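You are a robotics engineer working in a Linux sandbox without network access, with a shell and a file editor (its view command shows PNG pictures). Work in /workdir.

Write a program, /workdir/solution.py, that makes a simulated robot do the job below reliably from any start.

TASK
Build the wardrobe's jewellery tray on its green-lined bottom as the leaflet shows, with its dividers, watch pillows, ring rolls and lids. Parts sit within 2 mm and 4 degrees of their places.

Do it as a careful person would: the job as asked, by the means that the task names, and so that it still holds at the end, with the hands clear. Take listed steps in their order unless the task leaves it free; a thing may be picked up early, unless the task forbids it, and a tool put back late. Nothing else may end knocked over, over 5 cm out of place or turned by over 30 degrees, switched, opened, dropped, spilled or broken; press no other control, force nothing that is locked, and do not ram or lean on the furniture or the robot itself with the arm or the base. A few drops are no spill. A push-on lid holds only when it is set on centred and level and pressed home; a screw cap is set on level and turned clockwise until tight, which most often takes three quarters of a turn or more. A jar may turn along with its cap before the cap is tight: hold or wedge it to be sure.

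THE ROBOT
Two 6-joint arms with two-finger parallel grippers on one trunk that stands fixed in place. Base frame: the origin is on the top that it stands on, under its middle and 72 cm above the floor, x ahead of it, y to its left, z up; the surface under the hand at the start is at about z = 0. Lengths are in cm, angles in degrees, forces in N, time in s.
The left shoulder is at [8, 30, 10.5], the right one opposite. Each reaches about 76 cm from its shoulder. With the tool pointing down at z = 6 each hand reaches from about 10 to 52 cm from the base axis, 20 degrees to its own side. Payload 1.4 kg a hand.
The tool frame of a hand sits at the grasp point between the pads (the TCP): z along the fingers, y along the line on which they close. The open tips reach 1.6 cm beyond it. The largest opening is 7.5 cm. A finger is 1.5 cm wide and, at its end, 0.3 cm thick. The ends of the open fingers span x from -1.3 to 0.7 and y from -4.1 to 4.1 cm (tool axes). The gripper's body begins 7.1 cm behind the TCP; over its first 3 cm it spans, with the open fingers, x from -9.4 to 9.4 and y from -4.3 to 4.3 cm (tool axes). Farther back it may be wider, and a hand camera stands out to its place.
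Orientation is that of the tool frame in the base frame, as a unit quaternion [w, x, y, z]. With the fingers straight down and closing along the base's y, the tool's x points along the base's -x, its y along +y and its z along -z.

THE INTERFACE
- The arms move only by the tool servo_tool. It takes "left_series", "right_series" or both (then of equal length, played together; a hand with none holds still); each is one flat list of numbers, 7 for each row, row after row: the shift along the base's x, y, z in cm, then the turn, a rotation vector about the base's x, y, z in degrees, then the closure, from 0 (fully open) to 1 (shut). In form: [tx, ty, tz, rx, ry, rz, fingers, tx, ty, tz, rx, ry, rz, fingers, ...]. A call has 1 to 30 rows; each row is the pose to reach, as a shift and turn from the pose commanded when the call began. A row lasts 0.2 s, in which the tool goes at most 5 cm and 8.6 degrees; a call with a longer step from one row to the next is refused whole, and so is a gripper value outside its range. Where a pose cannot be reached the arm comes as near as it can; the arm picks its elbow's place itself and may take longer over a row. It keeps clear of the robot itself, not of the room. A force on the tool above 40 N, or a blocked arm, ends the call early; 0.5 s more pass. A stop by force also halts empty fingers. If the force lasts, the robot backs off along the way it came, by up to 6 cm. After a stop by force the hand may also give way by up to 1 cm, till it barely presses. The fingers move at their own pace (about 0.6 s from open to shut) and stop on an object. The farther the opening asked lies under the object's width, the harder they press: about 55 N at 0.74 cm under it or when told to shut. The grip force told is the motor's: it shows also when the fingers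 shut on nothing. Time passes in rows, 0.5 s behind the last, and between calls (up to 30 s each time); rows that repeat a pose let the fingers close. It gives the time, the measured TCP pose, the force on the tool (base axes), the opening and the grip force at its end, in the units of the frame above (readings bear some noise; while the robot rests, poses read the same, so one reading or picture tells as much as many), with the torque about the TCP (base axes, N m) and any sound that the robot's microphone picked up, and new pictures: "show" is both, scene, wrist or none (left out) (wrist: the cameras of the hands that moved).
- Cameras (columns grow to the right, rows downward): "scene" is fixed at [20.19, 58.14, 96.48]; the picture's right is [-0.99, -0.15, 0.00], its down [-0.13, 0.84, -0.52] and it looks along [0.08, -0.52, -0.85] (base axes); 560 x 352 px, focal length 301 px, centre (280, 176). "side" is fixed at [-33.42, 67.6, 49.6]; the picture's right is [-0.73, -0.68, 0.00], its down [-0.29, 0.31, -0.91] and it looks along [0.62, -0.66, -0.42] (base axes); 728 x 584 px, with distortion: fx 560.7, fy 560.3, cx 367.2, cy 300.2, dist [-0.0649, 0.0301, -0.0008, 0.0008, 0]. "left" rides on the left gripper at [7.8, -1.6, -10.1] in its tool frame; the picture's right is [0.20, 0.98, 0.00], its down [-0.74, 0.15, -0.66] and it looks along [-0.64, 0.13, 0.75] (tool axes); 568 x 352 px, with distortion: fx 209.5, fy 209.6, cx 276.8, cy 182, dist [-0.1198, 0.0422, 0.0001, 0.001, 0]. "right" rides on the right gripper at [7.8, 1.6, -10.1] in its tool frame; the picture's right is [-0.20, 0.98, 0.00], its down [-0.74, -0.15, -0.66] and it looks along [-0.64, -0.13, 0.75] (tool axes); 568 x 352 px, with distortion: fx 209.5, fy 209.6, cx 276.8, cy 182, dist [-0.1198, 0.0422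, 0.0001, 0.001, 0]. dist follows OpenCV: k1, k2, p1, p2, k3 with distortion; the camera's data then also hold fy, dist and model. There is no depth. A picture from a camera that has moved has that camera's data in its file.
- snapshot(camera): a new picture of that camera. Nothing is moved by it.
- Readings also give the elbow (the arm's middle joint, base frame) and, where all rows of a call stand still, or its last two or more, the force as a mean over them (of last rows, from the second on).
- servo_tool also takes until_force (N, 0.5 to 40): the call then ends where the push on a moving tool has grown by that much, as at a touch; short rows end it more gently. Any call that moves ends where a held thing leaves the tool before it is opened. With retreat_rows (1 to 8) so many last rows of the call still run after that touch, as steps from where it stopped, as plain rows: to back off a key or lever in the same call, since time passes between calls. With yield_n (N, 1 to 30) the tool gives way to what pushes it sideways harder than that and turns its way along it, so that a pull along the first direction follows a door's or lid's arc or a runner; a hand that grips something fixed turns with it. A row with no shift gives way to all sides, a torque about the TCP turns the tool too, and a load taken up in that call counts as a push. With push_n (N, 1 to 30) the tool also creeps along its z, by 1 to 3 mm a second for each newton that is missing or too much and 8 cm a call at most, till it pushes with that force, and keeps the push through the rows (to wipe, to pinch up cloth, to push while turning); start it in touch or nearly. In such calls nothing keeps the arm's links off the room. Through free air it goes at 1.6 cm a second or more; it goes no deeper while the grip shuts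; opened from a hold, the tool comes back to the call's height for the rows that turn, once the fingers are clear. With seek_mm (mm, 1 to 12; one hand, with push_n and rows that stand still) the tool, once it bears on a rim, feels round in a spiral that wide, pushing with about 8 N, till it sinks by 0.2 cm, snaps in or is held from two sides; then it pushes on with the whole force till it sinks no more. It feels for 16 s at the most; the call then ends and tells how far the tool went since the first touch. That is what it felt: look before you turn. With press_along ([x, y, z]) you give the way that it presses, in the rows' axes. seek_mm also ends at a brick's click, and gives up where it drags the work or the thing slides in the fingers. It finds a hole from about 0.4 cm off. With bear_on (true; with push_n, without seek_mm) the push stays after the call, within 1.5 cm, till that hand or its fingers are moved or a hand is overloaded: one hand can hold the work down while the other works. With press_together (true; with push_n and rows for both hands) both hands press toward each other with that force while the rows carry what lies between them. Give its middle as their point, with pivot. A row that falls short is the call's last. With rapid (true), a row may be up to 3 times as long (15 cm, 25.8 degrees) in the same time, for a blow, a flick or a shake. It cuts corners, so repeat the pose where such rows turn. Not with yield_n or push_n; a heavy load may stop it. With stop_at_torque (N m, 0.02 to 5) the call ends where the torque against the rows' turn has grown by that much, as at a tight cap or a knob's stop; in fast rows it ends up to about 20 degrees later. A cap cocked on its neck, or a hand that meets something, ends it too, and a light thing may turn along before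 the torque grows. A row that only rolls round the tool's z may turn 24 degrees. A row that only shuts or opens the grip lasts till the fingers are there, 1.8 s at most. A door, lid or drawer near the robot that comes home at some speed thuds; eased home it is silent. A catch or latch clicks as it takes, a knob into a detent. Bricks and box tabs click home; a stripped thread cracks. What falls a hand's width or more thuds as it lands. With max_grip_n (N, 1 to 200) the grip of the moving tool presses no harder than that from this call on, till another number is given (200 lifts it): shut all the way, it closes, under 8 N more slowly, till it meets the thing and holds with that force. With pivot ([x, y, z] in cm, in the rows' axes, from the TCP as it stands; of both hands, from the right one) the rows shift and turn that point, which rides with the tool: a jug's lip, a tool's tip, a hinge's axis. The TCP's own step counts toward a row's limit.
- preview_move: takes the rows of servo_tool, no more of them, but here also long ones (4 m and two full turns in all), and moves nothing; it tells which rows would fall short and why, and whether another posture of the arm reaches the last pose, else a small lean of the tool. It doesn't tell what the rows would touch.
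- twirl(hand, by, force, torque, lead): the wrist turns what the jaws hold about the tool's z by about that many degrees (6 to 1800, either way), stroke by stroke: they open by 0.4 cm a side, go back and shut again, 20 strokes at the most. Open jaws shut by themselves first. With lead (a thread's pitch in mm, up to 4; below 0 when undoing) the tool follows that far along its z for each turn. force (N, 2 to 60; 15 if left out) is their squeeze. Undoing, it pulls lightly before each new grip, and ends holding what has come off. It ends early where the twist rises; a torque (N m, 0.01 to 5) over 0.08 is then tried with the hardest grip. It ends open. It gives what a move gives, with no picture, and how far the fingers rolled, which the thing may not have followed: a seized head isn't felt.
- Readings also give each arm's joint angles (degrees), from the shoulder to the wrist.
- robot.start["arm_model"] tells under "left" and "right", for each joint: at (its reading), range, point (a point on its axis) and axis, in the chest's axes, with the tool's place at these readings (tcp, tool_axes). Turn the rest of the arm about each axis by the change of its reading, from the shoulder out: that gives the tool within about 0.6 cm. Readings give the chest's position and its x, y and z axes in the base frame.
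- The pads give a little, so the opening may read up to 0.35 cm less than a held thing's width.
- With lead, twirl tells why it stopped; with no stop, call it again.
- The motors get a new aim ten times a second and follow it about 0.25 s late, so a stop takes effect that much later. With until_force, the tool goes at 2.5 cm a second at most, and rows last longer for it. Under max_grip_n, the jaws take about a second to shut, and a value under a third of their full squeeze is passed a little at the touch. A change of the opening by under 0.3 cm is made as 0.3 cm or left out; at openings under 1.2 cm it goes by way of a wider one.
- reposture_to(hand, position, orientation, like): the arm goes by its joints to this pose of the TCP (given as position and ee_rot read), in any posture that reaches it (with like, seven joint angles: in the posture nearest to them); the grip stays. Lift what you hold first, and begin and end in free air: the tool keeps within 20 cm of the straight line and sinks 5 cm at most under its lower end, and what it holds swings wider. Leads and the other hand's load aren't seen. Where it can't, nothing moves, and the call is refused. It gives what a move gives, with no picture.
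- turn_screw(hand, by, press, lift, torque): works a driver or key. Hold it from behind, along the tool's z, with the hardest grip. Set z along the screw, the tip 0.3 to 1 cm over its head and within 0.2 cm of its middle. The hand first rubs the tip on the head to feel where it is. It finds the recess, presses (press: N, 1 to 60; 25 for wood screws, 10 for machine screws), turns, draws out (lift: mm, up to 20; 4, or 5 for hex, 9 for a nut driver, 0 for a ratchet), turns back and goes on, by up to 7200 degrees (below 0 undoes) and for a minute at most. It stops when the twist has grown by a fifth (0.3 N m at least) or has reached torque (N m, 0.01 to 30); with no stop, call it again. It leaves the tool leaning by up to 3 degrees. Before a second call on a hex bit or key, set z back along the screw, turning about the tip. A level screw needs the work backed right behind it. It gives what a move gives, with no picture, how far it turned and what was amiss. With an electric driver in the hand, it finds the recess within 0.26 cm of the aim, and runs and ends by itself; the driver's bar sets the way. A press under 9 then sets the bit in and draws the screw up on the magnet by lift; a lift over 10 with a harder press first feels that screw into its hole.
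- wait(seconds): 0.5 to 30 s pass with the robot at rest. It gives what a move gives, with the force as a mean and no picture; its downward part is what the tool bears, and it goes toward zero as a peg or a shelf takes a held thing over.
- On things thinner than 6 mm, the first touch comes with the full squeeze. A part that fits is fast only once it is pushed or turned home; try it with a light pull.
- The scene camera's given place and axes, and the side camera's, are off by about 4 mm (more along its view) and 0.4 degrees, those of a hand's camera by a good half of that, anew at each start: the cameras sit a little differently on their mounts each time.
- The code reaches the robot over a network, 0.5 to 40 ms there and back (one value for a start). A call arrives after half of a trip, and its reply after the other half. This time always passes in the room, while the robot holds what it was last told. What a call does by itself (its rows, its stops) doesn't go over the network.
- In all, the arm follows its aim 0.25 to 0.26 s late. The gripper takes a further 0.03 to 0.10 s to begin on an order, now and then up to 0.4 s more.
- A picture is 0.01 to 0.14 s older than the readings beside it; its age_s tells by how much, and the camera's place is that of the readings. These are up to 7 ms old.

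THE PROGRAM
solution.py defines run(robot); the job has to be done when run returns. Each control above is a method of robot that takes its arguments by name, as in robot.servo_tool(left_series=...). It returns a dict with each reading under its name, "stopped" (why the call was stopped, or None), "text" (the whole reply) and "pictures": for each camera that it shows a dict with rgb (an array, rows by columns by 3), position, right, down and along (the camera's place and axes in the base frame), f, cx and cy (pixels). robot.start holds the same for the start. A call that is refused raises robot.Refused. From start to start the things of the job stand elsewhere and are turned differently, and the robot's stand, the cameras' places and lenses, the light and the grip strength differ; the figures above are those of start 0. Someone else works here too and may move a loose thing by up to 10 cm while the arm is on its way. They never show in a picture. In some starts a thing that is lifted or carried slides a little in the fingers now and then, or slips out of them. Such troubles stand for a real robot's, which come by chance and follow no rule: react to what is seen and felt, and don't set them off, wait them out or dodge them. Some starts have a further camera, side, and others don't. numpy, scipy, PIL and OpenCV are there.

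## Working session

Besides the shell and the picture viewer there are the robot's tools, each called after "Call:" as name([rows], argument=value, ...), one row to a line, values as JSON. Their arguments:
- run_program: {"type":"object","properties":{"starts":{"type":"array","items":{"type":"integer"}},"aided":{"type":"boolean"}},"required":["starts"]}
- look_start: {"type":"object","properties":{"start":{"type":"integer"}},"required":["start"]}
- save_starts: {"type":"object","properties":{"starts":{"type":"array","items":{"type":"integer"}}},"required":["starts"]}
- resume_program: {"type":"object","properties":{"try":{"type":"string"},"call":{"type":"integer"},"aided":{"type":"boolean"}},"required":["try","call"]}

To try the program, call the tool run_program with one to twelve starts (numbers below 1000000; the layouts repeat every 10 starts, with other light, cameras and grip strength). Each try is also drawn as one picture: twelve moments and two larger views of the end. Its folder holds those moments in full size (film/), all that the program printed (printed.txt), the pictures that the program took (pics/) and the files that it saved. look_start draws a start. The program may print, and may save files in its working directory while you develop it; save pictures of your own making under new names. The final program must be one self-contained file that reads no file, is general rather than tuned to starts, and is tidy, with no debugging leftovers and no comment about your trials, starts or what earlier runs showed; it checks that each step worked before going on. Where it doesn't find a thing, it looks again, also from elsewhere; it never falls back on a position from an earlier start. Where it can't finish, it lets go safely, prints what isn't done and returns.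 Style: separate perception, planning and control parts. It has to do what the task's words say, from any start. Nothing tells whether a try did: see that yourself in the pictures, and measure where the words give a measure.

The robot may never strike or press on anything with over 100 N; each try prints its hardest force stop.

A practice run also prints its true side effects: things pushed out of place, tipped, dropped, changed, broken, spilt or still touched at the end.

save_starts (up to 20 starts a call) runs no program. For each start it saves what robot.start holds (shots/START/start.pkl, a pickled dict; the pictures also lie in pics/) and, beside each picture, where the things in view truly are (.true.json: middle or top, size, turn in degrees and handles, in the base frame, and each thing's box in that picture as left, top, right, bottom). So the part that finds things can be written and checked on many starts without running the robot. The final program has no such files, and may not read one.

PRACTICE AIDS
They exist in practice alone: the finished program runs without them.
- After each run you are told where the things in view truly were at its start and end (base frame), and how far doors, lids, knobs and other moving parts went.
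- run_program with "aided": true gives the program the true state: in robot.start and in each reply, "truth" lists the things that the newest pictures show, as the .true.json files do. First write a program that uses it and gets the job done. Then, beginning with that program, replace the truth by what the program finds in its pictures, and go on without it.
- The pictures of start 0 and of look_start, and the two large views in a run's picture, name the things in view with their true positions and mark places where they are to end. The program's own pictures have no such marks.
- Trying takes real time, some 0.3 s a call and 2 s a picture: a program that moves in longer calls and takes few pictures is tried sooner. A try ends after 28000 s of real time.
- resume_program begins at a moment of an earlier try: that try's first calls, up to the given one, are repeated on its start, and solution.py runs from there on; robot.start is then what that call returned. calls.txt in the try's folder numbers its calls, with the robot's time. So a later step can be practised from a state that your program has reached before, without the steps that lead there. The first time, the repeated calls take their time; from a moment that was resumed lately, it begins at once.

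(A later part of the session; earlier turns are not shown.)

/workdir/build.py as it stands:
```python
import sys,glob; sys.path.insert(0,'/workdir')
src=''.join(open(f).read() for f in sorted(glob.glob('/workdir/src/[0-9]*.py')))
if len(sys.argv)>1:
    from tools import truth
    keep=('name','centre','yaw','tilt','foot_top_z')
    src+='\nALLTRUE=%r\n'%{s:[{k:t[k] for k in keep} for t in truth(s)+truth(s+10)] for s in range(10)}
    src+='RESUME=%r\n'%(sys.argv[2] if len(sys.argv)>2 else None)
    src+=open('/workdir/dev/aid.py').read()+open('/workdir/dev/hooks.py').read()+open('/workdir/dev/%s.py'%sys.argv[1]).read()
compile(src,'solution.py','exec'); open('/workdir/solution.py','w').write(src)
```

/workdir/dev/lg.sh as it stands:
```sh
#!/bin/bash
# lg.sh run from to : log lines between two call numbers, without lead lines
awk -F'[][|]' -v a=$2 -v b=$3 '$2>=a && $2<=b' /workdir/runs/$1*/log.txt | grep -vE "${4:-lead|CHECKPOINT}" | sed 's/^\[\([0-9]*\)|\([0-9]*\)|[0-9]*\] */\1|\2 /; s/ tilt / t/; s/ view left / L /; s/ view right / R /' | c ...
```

```bash
cd /workdir; python build.py run_full; cat dev/run_full.py; cat dev/hooks.py | head -120; cat dev/sum.sh
```

```text
VERBOSE=True; MOST_TROUBLES=6; MOST_STEPS=70
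def run(robot):
    DEV.robot=robot=Spy(robot)
    try:
        if RESUME: b=restore(RESUME); b.troubles=0
        else: b=Builder(robot)
        b.build(); b.clear_away()
        undone=[k for k,_ in b.jobs()]; print('undone',undone,'troubles',b.troubles); note('UNDONE',*undone)
    except Exception: note('CRASH',traceback.format_exc()[-1200:]); print('CRASH')
    note('END %.0fs'%(time.time()-DEV.t0))

# ---- development hooks
import pickle, time, os, sys, traceback
np.set_printoptions(linewidth=200,precision=2,suppress=True)
DEV=SimpleNamespace(calls=0,t=0,log=open('log.txt','w',buffering=1),views=0,t0=time.time(),truth=None,rec=[],last=None,builder=None,truths=[],tag='')
def note(*a):
    print('[%d|%d|%.0f]'%(DEV.calls,DEV.views,DEV.t),*[(' '.join('%.2f'%v for v in x.ravel()) if isinstance(x,np.ndarray) else '%.2f'%x if isinstance(x,float) else x) for x in a],file=DEV.log)
class Spy:
    def __init__(s,r): s.r=r; s.start=r.start; s.Refused=r.Refused
    def __getattr__(s,n):
        f=getattr(s.r,n)
        def g(**k):
            DEV.calls+=1; rep=f(**k); DEV.t=rep.get('t',DEV.t)
            if 't' in rep and 'left_position' in rep: DEV.last=rep
            if rep.get('truth'): DEV.truth=rep['truth']; DEV.truths.append((DEV.calls,DEV.tag,k.get('camera'),rep['truth']))
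            if rep.get('stopped') or any(w in rep['text'] for w in ('out of reach','thud','sound','heard')): note('REPLY',rep.get('stopped'),'|',*[l[:160] for l in rep['text'].split('\n') if any(w in l for w in ('out of reach','thud','sound','heard'))])
            return rep
        return g
def wrap(cls,name,before=None,after=None):
    f=getattr(cls,name)
    def g(s,*a,**k):
        if before: before(s,*a,**k)
        r=f(s,*a,**k)
        if after: after(s,r,*a,**k)
        return r
    setattr(cls,name,g)
def truth_error(b):
    c=[(norm(np.array(t['centre'])-b.middle),t) for t in DEV.truth or [] if NAMES.get(t['name'])==b.kind]
    if not c: return '-'
    d,t=min(c,key=lambda x:x[0]); return 'T(%.1f %.1f %.1f tilt %s)'%(*(np.array(t['centre'])-b.middle),t['tilt'])
def viewed(tr,view,camera,picture):
    DEV.views+=1; view.number=DEV.views; view.raw=camera,picture,view.stance
wrap(Tracker,'view',after=viewed)
def save_view(view):
    os.makedirs('v',exist_ok=True); im=np.ascontiguousarray(draw(view,1.5)[...,::-1])
    cv2.putText(im,'%d c%d %s'%(view.number,DEV.calls,view.camera),(30,20),0,.6,(0,255,255),2); cv2.imwrite('v/%03d.jpg'%view.number,im,[1,80])
def observed(tr,sup,view):
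    DEV.rec.append(sup); save_view(view)
wrap(Tracker,'observe',after=observed)
def refitting(tr,view,body,amounts): DEV.rec=[]; DEV.was=body.value
def refitted(tr,sup,view,body,amounts):
    d=difference(body.value,DEV.was)
    note('  view',view.camera,short(body.kind),'H' if body.is_held else '',*['%d/%.2f,%d/%.2f'%s[body] for s in DEV.rec],'moved %.2f %.1f'%(norm(d[:3]),norm(d[3:])),truth_error(body),'|',*['%s%.1f'%(short(b.kind),s.share) for b,s in sup.items() if s.expected>12 and b is not body and s.share<.6])
wrap(Tracker,'refit',refitting,refitted)
class P(pickle.Pickler):
    def persistent_id(s,o):
        if isinstance(o,Spy): return 'robot'
        if isinstance(o,Shape): return next((k for k,v in SHAPES.items() if v is o),None)
        if isinstance(o,type) and globals().get(o.__name__) is o and o.__module__==Tracker.__module__: return 'class:'+o.__name__
class U(pickle.Unpickler):
    def persistent_load(s,k): return DEV.robot if k=='robot' else globals()[k[6:]] if k.startswith('class:') else SHAPES[k]
def dump(name,thing):
    os.makedirs('cp',exist_ok=True)
    with open('cp/%s.pkl'%name,'wb') as f: P(f).dump(thing)
def checkpoint(b):
    dump('%04d'%DEV.calls,(b,DEV.calls,DEV.views)); note('CHECKPOINT %.0fs'%(time.time()-DEV.t0))
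def restore(path):
    b,DEV.calls,DEV.views=U(open(path,'rb')).load(); b.scout.surveyed=True; return b
def show_truth(b):
    tray=b.tracker.tray
    for t in DEV.truth or []:
        c=np.array(t['centre']); k=NAMES.get(t['name'])
        if k in KIT and norm(c-tray.middle)<16: note('   true',k,apply(inv(tray.pose),c),'yaw %.1f'%((t['yaw']-heading(tray.pose)+45)%90-45),'tilt',t['tilt'])
def stock(tr): return ['%s%s(%.0f,%.0f,%.1f)%s'%('' if b.known else 'LOST:',short(b.kind),*b.middle,'' if is_upright(b.pose) else '~') for b in tr.stock if b.place is None]
wrap(Builder,'step',checkpoint)
wrap(Builder,'recover',lambda s:(checkpoint(s),note('RECOVER')),lambda s,r:note('FOUND',*stock(s.tracker)))
wrap(Scout,'survey',after=lambda s,r:(s.first_views.clear(),note('FOUND',*stock(s.tracker))))
wrap(Builder,'clear_away',after=lambda s,r:(s.scout.fixed_views(),placed(s,r,None,None)))
wrap(Builder,'take',lambda s,side,body,g:note('TAKE',body.kind,side,body.middle,g.use,'tilt %d'%np.degrees(np.arccos(-(body.pose@g.pose)[2,2])),'at',g.pose[:3,3]))
wrap(Builder,'stand',lambda s,arm,spot:note('STAND',spot[:3,3],heading(spot)))
wrap(Builder,'hand_over',lambda s,arm,offer,g:note('PASS',offer[:3,3],g.use))
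wrap(Builder,'put_aside',lambda s,arm:note('ASIDE',arm.load.kind))
wrap(Builder,'pull_tray',lambda s,*a:note('PULL',s.tracker.tray.middle),lambda s,r,*a:note('PULLED',s.tracker.tray.middle,heading(s.tracker.tray.pose)))
wrap(Arm,'close_on',after=lambda s,r,b,g:note('  gripped',s.hand.opening))
for _n in ('start_near_end','start_far_end','push_home'): wrap(BoardFitting,_n,after=lambda s,r,k,_n=_n:note(' ',_n,k,s.depths(),'ok' if r else 'AGAIN'))
wrap(BlockFitting,'lower',after=lambda s,r,k:note('  lower',k,s.height(),'ok' if r else 'AGAIN'))
wrap(Fitting,'finish',lambda s,*a:note('  RELEASE',s.body.kind,difference(inv(s.tracker.tray.pose)@s.body.pose,s.seat)))
def placed(s,r,arm,seat):
    note('PLACED',*['%s %.2f %s;'%(short(b.kind),norm(difference(b.value,b.place if b.place is not None else seat)[:3]),seat_error(b)) for b in s.tracker.bodies if b.parent is s.tracker.tray][-14:])
def seat_error(b):
    """true error of the part nearest to b, in the true tray frame"""
    tr=[t for t in DEV.truth or [] if NAMES.get(t['name'])==BOTTOM]; c=[(norm(np.array(t['centre'])-b.middle),i,t) for i,t in enumerate(DEV.truth or []) if NAMES.get(t['name'])==b.kind]
    if not tr or not c: return '?'
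    t=min(c)[2]; T=flat(*tr[0]['centre'][:2],tr[0]['centre'][2]-.9,tr[0]['yaw']); p=apply(inv(T),t['centre'])
    e=min((p-apply(P,b.shape.middle) for P in PLACES[b.kind]),key=norm)
    return 'ok' if norm(e)<.22 and t['tilt']<3 else 'E(%.1f %.1f %.1f tilt %s)'%(*e,t['tilt'])
wrap(Builder,'inspect',after=lambda s,r,arm,body:placed(s,r,arm,body.value))
wrap(Builder,'press',lambda s,b:note('PRESS',b.kind),lambda s,r,b:placed(s,r,None,b.value) if b.kind in CUSHIONS else 0)
wrap(Arm,'ease_to',after=lambda s,r,T,*a,**k:note('  press',(inv(s.tracker.tray.pose)@s.hand.pose)[2,3]-FINGERTIP) if s.opening==0 and not s.load and k.get('touching') else 0)
wrap(Trouble,'__init__',lambda s,*a:note('TROUBLE',*a))
def guarded(cls,name):
    f=getattr(cls,name)
    def g(s,*a):
        try: return f(s,*a)
        except Trouble: raise
        except Exception: note('CRASH',traceback.format_exc()[-1200:]); raise
    setattr(cls,name,g)
guarded(Scout,'survey'); guarded(Builder,'step'); guarded(Builder,'recover')
wrap(Finder,'sift',lambda s,views,least:dump('search%04d_%d'%(DEV.calls,len(views)),(s,[v.raw for v in views],DEV.truth)) if not os.path.exists('cp/search%04d_%d.pkl'%(DEV.calls,len(views))) else 0,lambda s,r,views,least:note('  sift',len(views),*['%s%s%.2f/%d'%('' if b.known else 'LOST:',short(b.kind),b.support.share,b.support.expected) for b in s.tracker.stock if hasattr(b,'support') and (not b.known or b.support.share<.7 and b.support.expected>5)]))
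def led(s,r,poses,touching=True):
    if VERBOSE: note('    lead',len(poses),'T' if touching else '','dq',s.hand.joints-s.posture(),'q',*s.hand.joints.round().astype(int),'F',*np.round(DEV.last[s.side+'_wrist_force']).astype(int),'w',s.hand.opening)
wrap(Arm,'lead',after=led)
wrap(BoardFitting,'note_far_end_on_rim',lambda s:note('  RIM',s.depths()))
wrap(Arm,'would_pass',after=lambda s,r,*a:note('  PREVIEW',r))

def tagged(t): DEV.tag=t
wrap(Fitting,'arrive',lambda s,T:tagged('fit '+s.body.kind))
wrap(Fitting,'finish',after=lambda s,r,*a:tagged('released '+s.body.kind))
wrap(Builder,'press',lambda s,b:tagged('before press '+b.kind),lambda s,r,b:(tagged('pressed '+b.kind),s.arms['right' if s.arms['left'].is_parked() else 'left'].view()))
wrap(Builder,'take',lambda s,side,body,g:tagged('take '+body.kind))
wrap(Builder,'clear_away',lambda s:tagged('end'),lambda s,r:pickle.dump(DEV.truths,open('truths.pkl','wb')))
wrap(Finder,'turn_right',after=lambda s,r,b,v:note('    evidence',short(b.kind),b.evidence-b.evidence[0],'TURNED' if r else ''))
wrap(Builder,'shove',lambda s,side,body,touch,step:note('SHOVE',body.kind,side,body.middle,'by',step))
#!/bin/bash
# sum.sh batch : one summary per run
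for d in /workdir/runs/$1*; do echo "== $(basename $d) $(grep -E 'UNDONE|END' $d/log.txt | tr '\n' ' ' | cut -c1-160)"; grep -E "TROUBLE|CRASH|CRAFT|ASIDE|PULL |PASS|RIM|AGAIN|REPLY" $d/log.txt | sed 's/^\[\([0-9]*\)|\([0-9]*\)|[0-9]*\] */\1|\2 /' | cut -c1-110 | head -${2:-14} | tr '\n' ';'; echo; grep PLACED $d/log.txt | tail -1 | grep -oE "[a-z]+ [0-9.]+ E\([^)]*\)" | tr '\n' ' '; done
```

Call:
run_program(starts=[130,136,131,132,133,134,135,137,138,139], aided=true)

```text
start 130: the program ran to its end; ended at 1147 s after 477 calls; force stops 0; side effects: none; picture: runs/036_start130/film.png
truly, at the start (base frame, cm): lined tray bottom middle [24.9, -1.6, 1.2], turned -160.0 degrees; long tray wall middle [22.2, 34.3, 3.2], turned -83.0 degrees; short tray wall middle [27.6, -24.2, 3.2], turned -179.0 degrees; long divider middle [31.1, 35.4, 2.7], turned -83.0 degrees; short divider middle [27.7, -33.2, 2.7], turned 1.0 degrees; watch pillow middle [55.3, 31.2, 1.9], turned -100.0 degrees; ring roll middle [29.1, -53.5, 1.6], turned -97.0 degrees; cell lid middle [42.7, -24.0, 1.3], turned -95.0 degrees; long tray wall middle [26.6, 34.9, 3.2], turned 97.0 degrees; short tray wall middle [27.6, -28.7, 3.2], turned 1.0 degrees; long divider middle [35.6, 36.0, 2.7], turned -83.0 degrees; short divider middle [27.7, -37.7, 2.7], turned 1.0 degrees; watch pillow middle [53.1, 7.4, 1.9], turned 46.0 degrees; ring roll middle [34.7, -51.8, 1.6], turned -85.0 degrees; cell lid middle [41.3, -45.9, 1.3], turned 100.0 degrees; long board holder middle [28.9, 35.1, 1.1], turned -83.0 degrees
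truly, at the end (base frame, cm): lined tray bottom middle [24.9, -1.6, 1.2], turned -160.0 degrees; long tray wall middle [21.7, 6.8, 3.5], turned -160.0 degrees; short tray wall middle [13.2, -5.9, 3.5], turned -70.0 degrees; long divider middle [25.9, -4.3, 3.0], turned -160.0 degrees; short divider middle [20.9, -3.1, 3.0], turned 110.0 degrees; watch pillow middle [17.1, -4.5, 3.1], turned 20.0 degrees; ring roll middle [25.2, -2.8, 2.8], turned 21.0 degrees; cell lid middle [26.8, -7.0, 5.5], turned -160.0 degrees; long tray wall middle [27.9, -9.9, 3.5], turned 20.0 degrees; short tray wall middle [36.5, 2.8, 3.5], turned 110.0 degrees; long divider middle [23.8, 1.2, 3.0], turned -160.0 degrees; short divider middle [28.8, -0.1, 3.0], turned 110.0 degrees; watch pillow middle [32.5, 1.3, 3.1], turned 20.0 degrees; ring roll middle [24.5, -0.3, 2.8], turned 20.0 degrees; cell lid middle [22.8, 3.8, 5.5], turned -160.0 degrees; long board holder middle [28.6, 35.1, 1.1], turned -83.0 degrees
Trouble: the lid is not where it was.
undone [] troubles 1

start 136: the program ran to its end; ended at 1327 s after 547 calls; force stops 0; side effects: none; picture: runs/036_start136/film.png
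truly, at the start (base frame, cm): lined tray bottom middle [33.1, 22.5, 1.2], turned -90.0 degrees; long tray wall middle [4.0, 63.7, 0.6], turned -107.0 degrees; short tray wall middle [18.2, -0.2, 3.2], turned -162.0 degrees; long divider middle [17.1, 53.4, 2.7], turned -113.0 degrees; short divider middle [20.9, -8.8, 2.7], turned 18.0 degrees; watch pillow middle [51.7, 55.1, 1.9], turned 94.0 degrees; ring roll middle [7.6, 14.4, 1.6], turned -151.0 degrees; cell lid middle [44.7, 2.5, 1.3], turned -92.0 degrees; long tray wall middle [13.0, 55.2, 3.2], turned 67.0 degrees; short tray wall middle [19.6, -4.5, 3.2], turned 18.0 degrees; long divider middle [21.3, 51.7, 2.7], turned -113.0 degrees; short divider middle [22.3, -13.1, 2.7], turned 18.0 degrees; watch pillow middle [49.8, 42.2, 1.9], turned 2.0 degrees; ring roll middle [40.4, -23.4, 1.6], turned -69.0 degrees; cell lid middle [36.0, -8.7, 1.3], turned -77.0 degrees; short board holder middle [20.2, -6.7, 1.1], turned -72.0 degrees
truly, at the end (base frame, cm): lined tray bottom middle [33.1, 22.5, 1.2], turned -90.0 degrees; long tray wall middle [42.0, 22.5, 3.5], turned 90.0 degrees; short tray wall middle [33.1, 34.9, 3.5], turned 180.0 degrees; long divider middle [36.0, 22.5, 3.0], turned 90.0 degrees; short divider middle [33.0, 26.7, 3.0], turned 180.0 degrees; watch pillow middle [33.1, 30.8, 3.1], turned 90.0 degrees; ring roll middle [34.4, 22.6, 2.8], turned 90.0 degrees; cell lid middle [27.3, 22.5, 5.5], turned -90.0 degrees; long tray wall middle [24.2, 22.5, 3.5], turned -90.0 degrees; short tray wall middle [33.0, 10.1, 3.5], turned 0.0 degrees; long divider middle [30.1, 22.5, 3.0], turned 90.0 degrees; short divider middle [33.0, 18.3, 3.0], turned 180.0 degrees; watch pillow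 middle [33.1, 14.2, 3.1], turned -90.0 degrees; ring roll middle [31.9, 22.5, 2.8], turned 90.0 degrees; cell lid middle [38.9, 22.5, 5.5], turned 90.0 degrees; long board holder middle [15.1, 54.3, 1.1], turned -113.0 degrees
undone [] troubles 0

start 131: the program ran to its end; ended at 1287 s after 530 calls; force stops 0; side effects: none; picture: runs/036_start131/film.png
truly, at the start (base frame, cm): lined tray bottom middle [32.5, -9.0, 1.2], turned -176.0 degrees; long tray wall middle [24.7, 20.0, 3.2], turned -97.0 degrees; short tray wall middle [30.7, -38.5, 3.2], turned 177.0 degrees; long divider middle [33.6, 18.9, 2.7], turned -97.0 degrees; short divider middle [30.3, -47.5, 2.7], turned -3.0 degrees; watch pillow middle [59.2, 19.2, 1.9], turned 81.0 degrees; ring roll middle [12.1, -47.8, 1.6], turned -161.0 degrees; cell lid middle [45.0, -41.1, 1.3], turned -83.0 degrees; long tray wall middle [12.0, 5.3, 2.3], turned 72.0 degrees; short tray wall middle [30.5, -43.0, 3.2], turned -3.0 degrees; long divider middle [38.1, 18.3, 2.7], turned -97.0 degrees; short divider middle [30.1, -52.0, 2.7], turned -3.0 degrees; watch pillow middle [57.3, 7.8, 1.9], turned -148.0 degrees; ring roll middle [13.1, -59.1, 1.6], turned -105.0 degrees; cell lid middle [25.4, -68.8, 1.3], turned 177.0 degrees; long board holder middle [31.4, 19.1, 1.1], turned -97.0 degrees
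truly, at the end (base frame, cm): lined tray bottom middle [32.5, -9.0, 1.2], turned -176.0 degrees; long tray wall middle [33.2, -17.9, 3.5], turned 4.0 degrees; short tray wall middle [20.2, -9.8, 3.5], turned -86.0 degrees; long divider middle [32.3, -6.1, 3.0], turned 4.0 degrees; short divider middle [28.4, -9.2, 3.0], turned 94.0 degrees; watch pillow middle [40.8, -8.3, 3.1], turned 4.0 degrees; ring roll middle [32.7, -10.3, 2.8], turned 4.0 degrees; cell lid middle [33.0, -14.8, 5.5], turned 5.0 degrees; long tray wall middle [31.9, -0.1, 3.5], turned -176.0 degrees; short tray wall middle [44.9, -8.1, 3.5], turned 94.0 degrees; long divider middle [32.7, -11.8, 3.0], turned 4.0 degrees; short divider middle [36.7, -8.7, 3.0], turned 94.0 degrees; watch pillow middle [24.4, -9.4, 3.1], turned -176.0 degrees; ring roll middle [32.5, -7.7, 2.8], turned 5.0 degrees; cell lid middle [32.1, -3.2, 5.5], turned -176.0 degrees; short board holder middle [30.4, -45.1, 1.1], turned -92.0 degrees
Trouble: the right arm was stopped: stopped in row 9 (right hand): the held thing left the tool; the commanded pose is now the measured one.
undone [] troubles 1

start 132: the program ran to its end; ended at 1200 s after 498 calls; force stops 0; side effects: none; picture: runs/036_start132/film.png
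truly, at the start (base frame, cm): lined tray bottom middle [31.7, 13.2, 1.2], turned -93.0 degrees; long tray wall middle [15.1, 46.5, 2.3], turned -77.0 degrees; short tray wall middle [26.5, -7.1, 3.2], turned 180.0 degrees; long divider middle [36.6, 50.1, 2.7], turned -89.0 degrees; short divider middle [26.5, -16.1, 2.7], turned 0.0 degrees; watch pillow middle [62.9, 34.3, 1.9], turned 74.0 degrees; ring roll middle [12.5, 10.3, 1.6], turned -11.0 degrees; cell lid middle [55.6, 21.5, 1.3], turned -67.0 degrees; long tray wall middle [32.1, 50.0, 3.2], turned 91.0 degrees; short tray wall middle [26.5, -11.6, 3.2], turned 0.0 degrees; long divider middle [41.1, 50.2, 2.7], turned -89.0 degrees; short divider middle [26.5, -20.6, 2.7], turned 0.0 degrees; watch pillow middle [47.8, 32.7, 1.9], turned -19.0 degrees; ring roll middle [20.8, -29.8, 1.6], turned -95.0 degrees; cell lid middle [57.0, 9.9, 1.3], turned 91.0 degrees; long board holder middle [34.4, 50.0, 1.1], turned -89.0 degrees
truly, at the end (base frame, cm): lined tray bottom middle [31.6, 13.2, 1.2], turned -93.0 degrees; long tray wall middle [40.5, 12.7, 3.5], turned 87.0 degrees; short tray wall middle [32.3, 25.6, 3.5], turned 177.0 degrees; long divider middle [28.7, 13.4, 3.0], turned 87.0 degrees; short divider middle [31.9, 17.4, 3.0], turned 177.0 degrees; watch pillow middle [31.1, 5.1, 3.1], turned 87.0 degrees; ring roll middle [30.3, 13.3, 2.8], turned -93.0 degrees; cell lid middle [37.5, 12.8, 5.5], turned -93.0 degrees; long tray wall middle [22.7, 13.7, 3.5], turned -93.0 degrees; short tray wall middle [30.9, 0.8, 3.5], turned -3.0 degrees; long divider middle [34.5, 13.0, 3.0], turned 87.0 degrees; short divider middle [31.4, 9.0, 3.0], turned -3.0 degrees; watch pillow middle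 [32.1, 21.3, 3.1], turned 87.0 degrees; ring roll middle [32.9, 13.2, 2.8], turned -93.0 degrees; cell lid middle [25.8, 13.5, 5.5], turned 87.0 degrees; long board holder middle [34.3, 50.0, 1.1], turned -89.0 degrees
truly, parts that move: brown sample box right back ear turns from 90 (shut) to 0 (open) degrees: 0 at the start, 0 to 0 on the way, 0 at the end
Trouble: the ring roll is not where it was.
undone [] troubles 1

start 133: the program ran to its end; ended at 1156 s after 483 calls; force stops 0; side effects: none; picture: runs/036_start133/film.png
truly, at the start (base frame, cm): lined tray bottom middle [28.9, -22.8, 1.2], turned -91.0 degrees; long tray wall middle [55.6, 9.7, 2.3], turned -87.0 degrees; short tray wall middle [22.4, -45.0, 3.2], turned -171.0 degrees; long divider middle [19.7, 9.1, 2.7], turned -102.0 degrees; short divider middle [23.8, -53.9, 2.7], turned 9.0 degrees; watch pillow middle [41.3, 14.2, 1.9], turned 116.0 degrees; ring roll middle [3.1, -48.2, 1.6], turned -49.0 degrees; cell lid middle [47.7, -25.2, 1.3], turned 75.0 degrees; long tray wall middle [15.3, 10.1, 3.2], turned 78.0 degrees; short tray wall middle [23.1, -49.5, 3.2], turned 9.0 degrees; long divider middle [24.1, 8.2, 2.7], turned -102.0 degrees; short divider middle [24.5, -58.3, 2.7], turned 9.0 degrees; watch pillow middle [4.6, -10.7, 1.9], turned 170.0 degrees; ring roll middle [24.2, -71.1, 1.6], turned -33.0 degrees; cell lid middle [37.6, -45.4, 1.3], turned -86.0 degrees; short board holder middle [23.5, -51.7, 1.1], turned -81.0 degrees
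truly, at the end (base frame, cm): lined tray bottom middle [28.9, -22.8, 1.2], turned -91.0 degrees; long tray wall middle [20.0, -22.6, 3.5], turned -91.0 degrees; short tray wall middle [29.0, -10.4, 3.5], turned 179.0 degrees; long divider middle [31.7, -22.8, 3.0], turned -91.0 degrees; short divider middle [28.9, -18.6, 3.0], turned -1.0 degrees; watch pillow middle [28.9, -14.6, 3.1], turned 89.0 degrees; ring roll middle [30.2, -22.7, 2.8], turned 89.0 degrees; cell lid middle [23.0, -22.6, 5.5], turned 89.0 degrees; long tray wall middle [37.8, -22.9, 3.5], turned 89.0 degrees; short tray wall middle [28.6, -35.2, 3.5], turned -1.0 degrees; long divider middle [25.9, -22.7, 3.0], turned -91.0 degrees; short divider middle [28.8, -27.0, 3.0], turned -1.0 degrees; watch pillow middle [28.7, -31.1, 3.1], turned -91.0 degrees; ring roll middle [27.5, -22.8, 2.8], turned 89.0 degrees; cell lid middle [34.7, -22.9, 5.5], turned -91.0 degrees; short board holder middle [23.4, -51.5, 1.1], turned -81.0 degrees
Trouble: the watch pillow is not where it was.
undone [] troubles 1

start 134: the program ran to its end; ended at 1182 s after 512 calls; force stops 0; side effects: none; picture: runs/036_start134/film.png
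truly, at the start (base frame, cm): lined tray bottom middle [48.2, 24.6, 1.2], turned -169.0 degrees; long tray wall middle [14.0, 55.0, 3.2], turned -85.0 degrees; short tray wall middle [30.7, 2.2, 3.2], turned 176.0 degrees; long divider middle [23.0, 55.7, 2.7], turned -85.0 degrees; short divider middle [30.0, -6.7, 2.7], turned -4.0 degrees; watch pillow middle [37.9, 64.1, 1.9], turned 127.0 degrees; ring roll middle [28.4, -19.5, 1.6], turned 148.0 degrees; cell lid middle [14.1, 1.4, 1.3], turned 105.0 degrees; long tray wall middle [18.5, 55.3, 3.2], turned 95.0 degrees; short tray wall middle [30.3, -2.2, 3.2], turned -4.0 degrees; long divider middle [27.5, 56.1, 2.7], turned -85.0 degrees; short divider middle [29.7, -11.2, 2.7], turned -4.0 degrees; watch pillow middle [15.2, 19.8, 1.9], turned 97.0 degrees; ring roll middle [31.5, -27.4, 1.6], turned 20.0 degrees; cell lid middle [42.8, -10.1, 1.3], turned -93.0 degrees; leaflet middle [59.9, -10.0, 11.8], turned -90.0 degrees
truly, at the end (base frame, cm): lined tray bottom middle [40.1, 24.1, 1.2], turned -171.0 degrees; long tray wall middle [38.6, 32.9, 3.5], turned -171.0 degrees; short tray wall middle [52.3, 26.1, 3.5], turned 99.0 degrees; long divider middle [39.6, 27.0, 3.0], turned -171.0 degrees; short divider middle [35.9, 23.4, 3.0], turned -81.0 degrees; watch pillow middle [31.9, 22.7, 3.1], turned -171.0 degrees; ring roll middle [39.8, 25.4, 2.8], turned -171.0 degrees; cell lid middle [39.1, 29.8, 5.5], turned 9.0 degrees; long tray wall middle [41.5, 15.3, 3.5], turned 9.0 degrees; short tray wall middle [27.8, 22.1, 3.5], turned -81.0 degrees; long divider middle [40.5, 21.3, 3.0], turned -171.0 degrees; short divider middle [44.2, 24.8, 3.0], turned -80.0 degrees; watch pillow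 middle [48.3, 25.5, 3.1], turned -170.0 degrees; ring roll middle [40.3, 22.8, 2.8], turned 9.0 degrees; cell lid middle [41.1, 18.4, 5.5], turned 10.0 degrees; long board holder middle [20.7, 55.5, 1.1], turned -85.0 degrees
undone [] troubles 0

start 135: the program ran to its end; ended at 1262 s after 534 calls; force stops 0; side effects: none; picture: runs/036_start135/film.png
truly, at the start (base frame, cm): lined tray bottom middle [31.9, 22.5, 1.2], turned -91.0 degrees; long tray wall middle [22.3, 54.4, 3.2], turned -87.0 degrees; short tray wall middle [36.0, -2.6, 3.2], turned 154.0 degrees; long divider middle [31.2, 54.9, 2.7], turned -87.0 degrees; short divider middle [32.0, -10.7, 2.7], turned -26.0 degrees; watch pillow middle [56.2, 55.5, 1.9], turned -123.0 degrees; ring roll middle [16.1, 16.5, 1.6], turned -71.0 degrees; cell lid middle [54.0, 25.8, 1.3], turned 145.0 degrees; long tray wall middle [5.8, 53.2, 2.3], turned 45.0 degrees; short tray wall middle [34.0, -6.6, 3.2], turned -26.0 degrees; long divider middle [35.7, 55.1, 2.7], turned -87.0 degrees; short divider middle [30.1, -14.7, 2.7], turned -26.0 degrees; watch pillow middle [53.5, 35.9, 1.9], turned -76.0 degrees; ring roll middle [21.2, -26.4, 1.6], turned 171.0 degrees; cell lid middle [41.5, -28.6, 1.3], turned 71.0 degrees; short board holder middle [33.0, -8.6, 1.1], turned -116.0 degrees
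truly, at the end (base frame, cm): lined tray bottom middle [31.9, 22.5, 1.2], turned -91.0 degrees; long tray wall middle [40.9, 22.3, 3.5], turned 89.0 degrees; short tray wall middle [32.1, 34.9, 3.5], turned 179.0 degrees; long divider middle [34.8, 22.4, 3.0], turned 89.0 degrees; short divider middle [32.0, 26.7, 3.0], turned -1.0 degrees; watch pillow middle [31.7, 14.2, 3.1], turned 89.0 degrees; ring roll middle [33.2, 22.5, 2.8], turned -91.0 degrees; cell lid middle [26.2, 22.5, 5.5], turned 88.0 degrees; long tray wall middle [23.0, 22.6, 3.5], turned -91.0 degrees; short tray wall middle [31.7, 10.1, 3.5], turned -1.0 degrees; long divider middle [29.0, 22.5, 3.0], turned 89.0 degrees; short divider middle [31.8, 18.3, 3.0], turned -1.0 degrees; watch pillow middle [32.0, 30.7, 3.1], turned -91.0 degrees; ring roll middle [30.7, 22.5, 2.8], turned 89.0 degrees; cell lid middle [37.8, 22.5, 5.5], turned 89.0 degrees; long board holder middle [29.0, 54.7, 1.1], turned -87.0 degrees
truly, parts that move: brown sample box right lid wing turns from 90 (shut) to 0 (open) degrees: 0 at the start, 0 to 0 on the way, 0 at the end; brown sample box right back ear turns from 90 (shut) to 0 (open) degrees: 0 at the start, 0 to 0 on the way, 0 at the end
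Trouble: the watch pillow is not where it was.
undone [] troubles 1

start 137: the program ran to its end; ended at 1270 s after 538 calls; force stops 0; side effects: none; picture: runs/036_start137/film.png
truly, at the start (base frame, cm): lined tray bottom middle [40.6, 27.2, 1.2], turned 5.0 degrees; long tray wall middle [24.4, 55.3, 3.2], turned -91.0 degrees; short tray wall middle [30.1, 2.6, 3.2], turned -177.0 degrees; long divider middle [33.4, 55.2, 2.7], turned -91.0 degrees; short divider middle [30.5, -6.4, 2.7], turned 3.0 degrees; watch pillow middle [47.4, 43.9, 1.9], turned -162.0 degrees; ring roll middle [12.5, 7.3, 1.6], turned -129.0 degrees; cell lid middle [43.5, 3.0, 1.3], turned -90.0 degrees; long tray wall middle [4.4, 46.9, 2.3], turned 143.0 degrees; short tray wall middle [30.3, -1.9, 3.2], turned 3.0 degrees; long divider middle [37.9, 55.1, 2.7], turned -91.0 degrees; short divider middle [30.7, -10.9, 2.7], turned 3.0 degrees; watch pillow middle [57.0, 56.4, 1.9], turned -31.0 degrees; ring roll middle [28.3, -30.1, 1.6], turned -122.0 degrees; cell lid middle [34.6, -21.2, 1.3], turned -179.0 degrees; long board holder middle [31.2, 55.2, 1.1], turned -91.0 degrees
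truly, at the end (base frame, cm): lined tray bottom middle [40.6, 27.2, 1.2], turned 5.0 degrees; long tray wall middle [39.7, 36.1, 3.5], turned -175.0 degrees; short tray wall middle [28.2, 26.1, 3.5], turned -85.0 degrees; long divider middle [40.3, 30.1, 3.0], turned -175.0 degrees; short divider middle [36.4, 26.9, 3.0], turned -85.0 degrees; watch pillow middle [32.4, 26.5, 3.1], turned -174.0 degrees; ring roll middle [40.4, 28.5, 2.8], turned 5.0 degrees; cell lid middle [39.9, 33.0, 5.5], turned -175.0 degrees; long tray wall middle [41.4, 18.3, 3.5], turned 5.0 degrees; short tray wall middle [52.9, 28.4, 3.5], turned 95.0 degrees; long divider middle [40.8, 24.4, 3.0], turned -175.0 degrees; short divider middle [44.7, 27.6, 3.0], turned -85.0 degrees; watch pillow middle [48.7, 28.0, 3.1], turned 5.0 degrees; ring roll middle [40.7, 25.9, 2.8], turned 5.0 degrees; cell lid middle [41.1, 21.5, 5.5], turned 6.0 degrees; long board holder middle [31.1, 55.2, 1.1], turned -91.0 degrees
undone [] troubles 0

start 138: the program ran to its end; ended at 1280 s after 535 calls; force stops 0; side effects: none; picture: runs/036_start138/film.png
truly, at the start (base frame, cm): lined tray bottom middle [26.5, 22.7, 1.2], turned 86.0 degrees; long tray wall middle [8.7, 52.5, 2.3], turned 55.0 degrees; short tray wall middle [25.9, 2.3, 3.2], turned -176.0 degrees; long divider middle [31.0, 56.9, 2.7], turned -98.0 degrees; short divider middle [26.4, -6.7, 2.7], turned 4.0 degrees; watch pillow middle [43.2, 55.2, 1.9], turned -92.0 degrees; ring roll middle [30.9, -23.0, 1.6], turned -39.0 degrees; cell lid middle [43.5, 3.0, 1.3], turned -90.0 degrees; long tray wall middle [53.4, 37.3, 2.3], turned 96.0 degrees; short tray wall middle [26.2, -2.2, 3.2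], turned 4.0 degrees; long divider middle [35.4, 56.2, 2.7], turned -98.0 degrees; short divider middle [26.7, -11.2, 2.7], turned 4.0 degrees; watch pillow middle [60.9, 51.3, 1.9], turned -114.0 degrees; ring roll middle [41.9, -28.8, 1.6], turned -38.0 degrees; cell lid middle [43.4, -10.5, 1.3], turned -96.0 degrees; long board holder middle [28.7, 57.2, 1.1], turned -98.0 degrees
truly, at the end (base frame, cm): lined tray bottom middle [26.5, 22.7, 1.2], turned 86.0 degrees; long tray wall middle [35.4, 22.1, 3.5], turned 86.0 degrees; short tray wall middle [27.4, 35.1, 3.5], turned 176.0 degrees; long divider middle [29.4, 22.5, 3.0], turned 86.0 degrees; short divider middle [26.2, 18.6, 3.0], turned -4.0 degrees; watch pillow middle [26.0, 14.5, 3.1], turned 86.0 degrees; ring roll middle [27.8, 22.7, 2.8], turned -94.0 degrees; cell lid middle [32.4, 22.4, 5.5], turned -94.0 degrees; long tray wall middle [17.6, 23.4, 3.5], turned -94.0 degrees; short tray wall middle [25.6, 10.4, 3.5], turned -4.0 degrees; long divider middle [23.6, 22.9, 3.0], turned 86.0 degrees; short divider middle [26.8, 26.9, 3.0], turned 176.0 degrees; watch pillow middle [27.2, 30.9, 3.1], turned -94.0 degrees; ring roll middle [25.2, 22.8, 2.8], turned 86.0 degrees; cell lid middle [20.7, 23.1, 5.5], turned -94.0 degrees; long board holder middle [28.7, 57.2, 1.1], turned -98.0 degrees
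truly, parts that move: brown sample box right back ear turns from 90 (shut) to 0 (open) degrees: 0 at the start, 0 to 0 on the way, 0 at the end
Trouble: the ring roll is not where it was.
Trouble: the right arm was stopped: out of reach.
undone [] troubles 1

start 139: the program ran to its end; ended at 1397 s after 590 calls; force stops 0; side effects: none; picture: runs/036_start139/film.png
truly, at the start (base frame, cm): lined tray bottom middle [29.0, 20.0, 1.2], turned 10.0 degrees; long tray wall middle [18.8, 54.4, 3.2], turned -86.0 degrees; short tray wall middle [23.7, -7.1, 3.2], turned 158.0 degrees; long divider middle [27.8, 55.1, 2.7], turned -86.0 degrees; short divider middle [20.2, -15.4, 2.7], turned -22.0 degrees; watch pillow middle [44.2, 57.1, 1.9], turned 3.0 degrees; ring roll middle [23.7, -33.7, 1.6], turned -156.0 degrees; cell lid middle [38.7, -2.1, 1.3], turned -90.0 degrees; long tray wall middle [1.6, 49.1, 2.3], turned 73.0 degrees; short tray wall middle [21.9, -11.2, 3.2], turned -22.0 degrees; long divider middle [32.3, 55.4, 2.7], turned -86.0 degrees; short divider middle [18.5, -19.6, 2.7], turned -22.0 degrees; watch pillow middle [49.4, 38.7, 1.9], turned 69.0 degrees; ring roll middle [36.7, -23.7, 1.6], turned 46.0 degrees; cell lid middle [38.6, -12.0, 1.3], turned -92.0 degrees; leaflet middle [56.3, -17.4, 11.8], turned -93.0 degrees
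truly, at the end (base frame, cm): lined tray bottom middle [28.9, 20.0, 1.2], turned 10.0 degrees; long tray wall middle [30.5, 11.2, 3.5], turned 10.0 degrees; short tray wall middle [41.1, 22.3, 3.5], turned 100.0 degrees; long divider middle [29.4, 17.2, 3.0], turned -170.0 degrees; short divider middle [24.8, 19.2, 3.0], turned -80.0 degrees; watch pillow middle [37.1, 21.5, 3.1], turned 10.0 degrees; ring roll middle [29.2, 18.7, 2.8], turned -169.0 degrees; cell lid middle [27.9, 25.7, 5.5], turned -169.0 degrees; long tray wall middle [27.3, 28.7, 3.5], turned -170.0 degrees; short tray wall middle [16.7, 17.7, 3.5], turned -80.0 degrees; long divider middle [28.4, 22.9, 3.0], turned -169.0 degrees; short divider middle [33.0, 20.8, 3.0], turned -80.0 degrees; watch pillow middle [20.8, 18.5, 3.1], turned 10.0 degrees; ring roll middle [28.7, 21.2, 2.8], turned -169.0 degrees; cell lid middle [29.9, 14.3, 5.5], turned 11.0 degrees; long board holder middle [25.4, 54.9, 1.1], turned -86.0 degrees
truly, parts that move: brown sample box right lid wing turns from 90 (shut) to 0 (open) degrees: 0 at the start, 0 to 0 on the way, 0 at the end
Trouble: the ring roll is not where it was.
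undone [] troubles 1
```

```bash
cd /workdir; python dev/err.py 036; dev/sum.sh 036 20; grep -h TURNED runs/036*/log.txt | head
```

```text
036_start130 r0(0.10 -0.00|0.10) r1(-0.12 -0.03|0.13) w0(0.08 0.04|0.09) w1(0.02 -0.01|0.03)
036_start131 r0(-0.07 0.05|0.09) r1(-0.06 0.00|0.06) w0(-0.06 -0.15|0.16) w1(-0.09 -0.10|0.13)
036_start132 r0(-0.07 0.01|0.07) r1(-0.03 -0.03|0.04) w0(-0.08 -0.05|0.10) w1(0.09 0.03|0.09)
036_start133 r0(-0.10 0.06|0.11) r1(0.04 -0.08|0.09) w0(0.12 -0.03|0.13) w1(0.02 -0.10|0.10)
036_start134 r0(-0.03 0.05|0.05) r1(0.05 -0.04|0.06) w0(0.08 0.07|0.10) w1(-0.16 -0.04|0.16)
036_start135 r0(-0.04 0.00|0.04) r1(-0.00 0.06|0.06) w0(0.08 -0.08|0.11) w1(-0.02 -0.06|0.06)
036_start136 r0(-0.10 0.05|0.11) r1(0.00 0.11|0.11) w0(0.10 0.05|0.11) w1(-0.10 0.01|0.10)
036_start137 r0(-0.04 0.01|0.04) r1(0.02 -0.05|0.05) w0(-0.02 0.01|0.03) w1(0.01 0.04|0.04)
036_start138 r0(-0.03 0.02|0.04) r1(0.06 -0.02|0.06) w0(-0.01 -0.10|0.10) w1(-0.05 -0.10|0.11)
036_start139 r0(0.03 -0.05|0.06) r1(0.06 -0.04|0.07) w0(0.14 -0.01|0.14) w1(-0.04 0.02|0.04)
cell lid           n 20 rms x 0.066 y 0.079  max 0.18  >.17: 2 >.2: 0
lined tray bottom  n 10 rms x 0.029 y 0.026  max 0.07  >.17: 0 >.2: 0
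long divider       n 20 rms x 0.027 y 0.045  max 0.08  >.17: 0 >.2: 0
long tray wall     n 20 rms x 0.023 y 0.036  max 0.09  >.17: 0 >.2: 0
ring roll          n 20 rms x 0.062 y 0.047  max 0.13  >.17: 0 >.2: 0
short divider      n 20 rms x 0.028 y 0.041  max 0.09  >.17: 0 >.2: 0
short tray wall    n 20 rms x 0.022 y 0.029  max 0.07  >.17: 0 >.2: 0
watch pillow       n 20 rms x 0.081 y 0.066  max 0.16  >.17: 0 >.2: 0
== 036_start130 [477|189|1147] UNDONE [477|189|1147] END 1843s 
410|164 TROUBLE the lid is not where it was;
== 036_start131 [530|211|1286] UNDONE [530|211|1286] END 2051s 
98|42 start_near_end 0 -0.03 -1.03 AGAIN;110|47 push_home 0 0.87 0.75 AGAIN;129|53 REPLY stopped in row 9 (right hand): the held thing left the tool; the commanded pose is now the measur;129|53 TROUBLE the right arm was stopped: stopped in row 9 (right hand): the held thing left the tool; the com;166|68 push_home 0 4.44 4.31 AGAIN;224|90 RIM 1.01 0.32;224|90 start_far_end 0 1.11 0.00 AGAIN;257|103 push_home 0 4.61 4.29 AGAIN;317|127 push_home 0 4.44 4.30 AGAIN;
== 036_start132 [498|199|1200] UNDONE [498|199|1200] END 1950s 
281|113 TROUBLE the ring roll is not where it was;479|193 lower 0 0.47 AGAIN;
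== 036_start133 [483|192|1156] UNDONE [483|192|1156] END 1857s 
39|21 start_near_end 0 0.09 -0.54 AGAIN;341|140 TROUBLE the watch pillow is not where it was;
== 036_start134 [512|207|1182] UNDONE [512|207|1182] END 1916s 
103|46 PULL 48.57 24.48 1.20;189|83 push_home 0 4.55 4.31 AGAIN;
== 036_start135 [534|210|1262] UNDONE [534|210|1262] END 1993s 
188|79 push_home 0 4.56 4.23 AGAIN;362|145 TROUBLE the watch pillow is not where it was;
== 036_start136 [547|212|1327] UNDONE [547|212|1327] END 2146s 
43|21 start_near_end 0 0.05 -0.67 AGAIN;70|31 PASS 23.82 5.10 14.86 stand;86|37 PASS 31.83 -6.96 13.73 stand;96|40 PASS 18.19 -1.62 24.00 stand;
== 036_start137 [538|212|1270] UNDONE [538|212|1270] END 2027s 
198|82 RIM 1.52 0.52;198|82 start_far_end 0 1.68 0.00 AGAIN;203|84 push_home 0 4.58 4.34 AGAIN;232|96 push_home 0 4.55 4.27 AGAIN;
== 036_start138 [535|206|1280] UNDONE [535|206|1280] END 1995s 
300|119 TROUBLE the ring roll is not where it was;530|204 REPLY None | right hand out of reach, approached as far as the arm can: row 1 (row 1: joint 4 at its e;530|204 TROUBLE the right arm was stopped: out of reach;
== 036_start139 [590|237|1397] UNDONE [590|237|1397] END 2158s 
58|28 start_near_end 0 0.03 -0.78 AGAIN;65|31 start_near_end 1 0.04 -0.80 AGAIN;75|35 start_far_end 0 0.68 0.35 AGAIN;78|36 start_far_end 1 0.71 0.38 AGAIN;238|99 push_home 0 4.48 4.02 AGAIN;240|100 push_home 1 4.49 4.11 AGAIN;242|101 push_home 2 4.48 4.19 AGAIN;353|146 TROUBLE the ring roll is not where it was;
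[23|14|49]     evidence lwa 0.00 -10.06 -13.15 -3.15 TURNED
[23|14|49]     evidence swa 0.00 -9.83 -9.81 0.73 TURNED
[21|13|46]     evidence lwa 0.00 -16.51 -23.54 -7.01 TURNED
[21|13|46]     evidence swa 0.00 -11.08 -11.09 -0.22 TURNED
[22|14|49]     evidence lwa 0.00 -11.25 -14.05 -2.79 TURNED
[22|14|49]     evidence swa 0.00 -7.43 -7.44 -0.00 TURNED
[21|13|48]     evidence swa 0.00 -9.26 -9.25 -0.00 TURNED
[21|13|45]     evidence lwa 0.00 -16.26 -24.48 -7.95 TURNED
[21|13|45]     evidence swa 0.00 -7.94 -7.94 0.00 TURNED
[21|13|44]     evidence swa 0.00 -11.07 -11.07 0.01 TURNED
```

```bash
cd /workdir; dev/lg.sh 036_start138 515 540 'XXXX' 260; tail -12 runs/036_start138/calls.txt | cut -c1-250; grep -n "TURNED" runs/036*/log.txt | grep -v "^runs/036_start[0-9]*/log.txt:[0-9]*:\[2[0-9]|" | head -20
```

```text
515|200 lead 11  dq 0.11 0.94 0.70 -0.29 0.21 0.06 q -73 49 45 56 98 10 F 1 3 -1 w 1.14
516|201 R lli H 55/0.88,33/0.94 moved 0.01 0.1 T(0.2 0.2 0.0 t1) | swa0.4 rro0.4
517|201 lead 9  dq -0.01 0.12 0.28 0.07 0.23 0.06 q -74 49 44 56 98 10 F 2 4 0 w 1.14
518|202 R lli H 67/0.77,31/0.78 moved 0.02 0.1 T(0.2 0.1 -0.0 t1) | swa0.6 rro0.4 bbo0.2
520|202 lead 56 T dq -0.06 -0.35 -0.63 0.36 -0.21 -0.04 q -74 47 51 50 97 10 F 2 7 3 w 1.14
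521|203 R lli H 57/0.90,16/1.00 moved 0.01 0.1 T(0.0 0.1 0.1 t0) | rro0.4
521|203 lower 0 0.00 ok
521|203 RELEASE lid 0.21 0.01 -0.06 -0.43 -0.62 0.01
522|203 lead 4 T dq -0.02 -0.16 0.00 0.23 -0.00 0.01 q -74 47 51 50 97 10 F 2 2 1 w 1.14
524|203 lead 7  dq -0.23 0.25 -0.31 -0.78 -0.00 -0.02 q -73 42 53 53 97 11 F 0 5 2 w 2.14
526|204 R lli  2/0.61,0/0.00 5/0.91,0/0.00 moved 0.08 0.2 T(0.1 0.2 0.0 t0) | wpi0.4
526|204 PLACED lwa 0.06 ok; lwa 0.09 ok; swa 0.09 ok; swa 0.08 ok; ldi 0.04 ok; ldi 0.06 ok; sdi 0.07 ok; sdi 0.07 ok; rro 0.02 ok; rro 0.03 ok; wpi 0.02 ok; wpi 0.06 ok; lli 0.14 ok; lli 0.00 ok;
529|204 lead 4  dq 0.43 2.35 -5.82 3.36 1.24 0.44 q -77 46 29 88 67 110 F 0 0 1 w 2.14
530|204 REPLY None | right hand out of reach, approached as far as the arm can: row 1 (row 1: joint 4 at its end (1 is at the shoulder); short by 1.0 cm and 2.0 degrees)
530|204 TROUBLE the right arm was stopped: out of reach
535|206 PLACED lwa 0.06 ok; lwa 0.09 ok; swa 0.09 ok; swa 0.08 ok; ldi 0.04 ok; ldi 0.06 ok; sdi 0.07 ok; sdi 0.07 ok; rro 0.02 ok; rro 0.03 ok; wpi 0.02 ok; wpi 0.06 ok; lli 0.14 ok; lli 0.08 ok;
535|206 UNDONE
535|206 END 1995s
524 1258.3 s servo_tool
525 1263.4 s servo_tool
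526 1263.4 s snapshot
527 1266.1 s servo_tool
528 1267.4 s servo_tool
529 1269.0 s servo_tool
530 1269.8 s servo_tool
531 1274.0 s servo_tool
532 1279.0 s servo_tool
533 1279.7 s servo_tool
534 1279.8 s snapshot
535 1279.9 s snapshot
runs/036_start136/log.txt:83:[84|37|225]     evidence lwa 0.00 -28.45 -28.79 -0.34 TURNED
runs/036_start136/log.txt:93:[94|40|257]     evidence lwa 0.00 -32.10 -39.29 -7.19 TURNED
```

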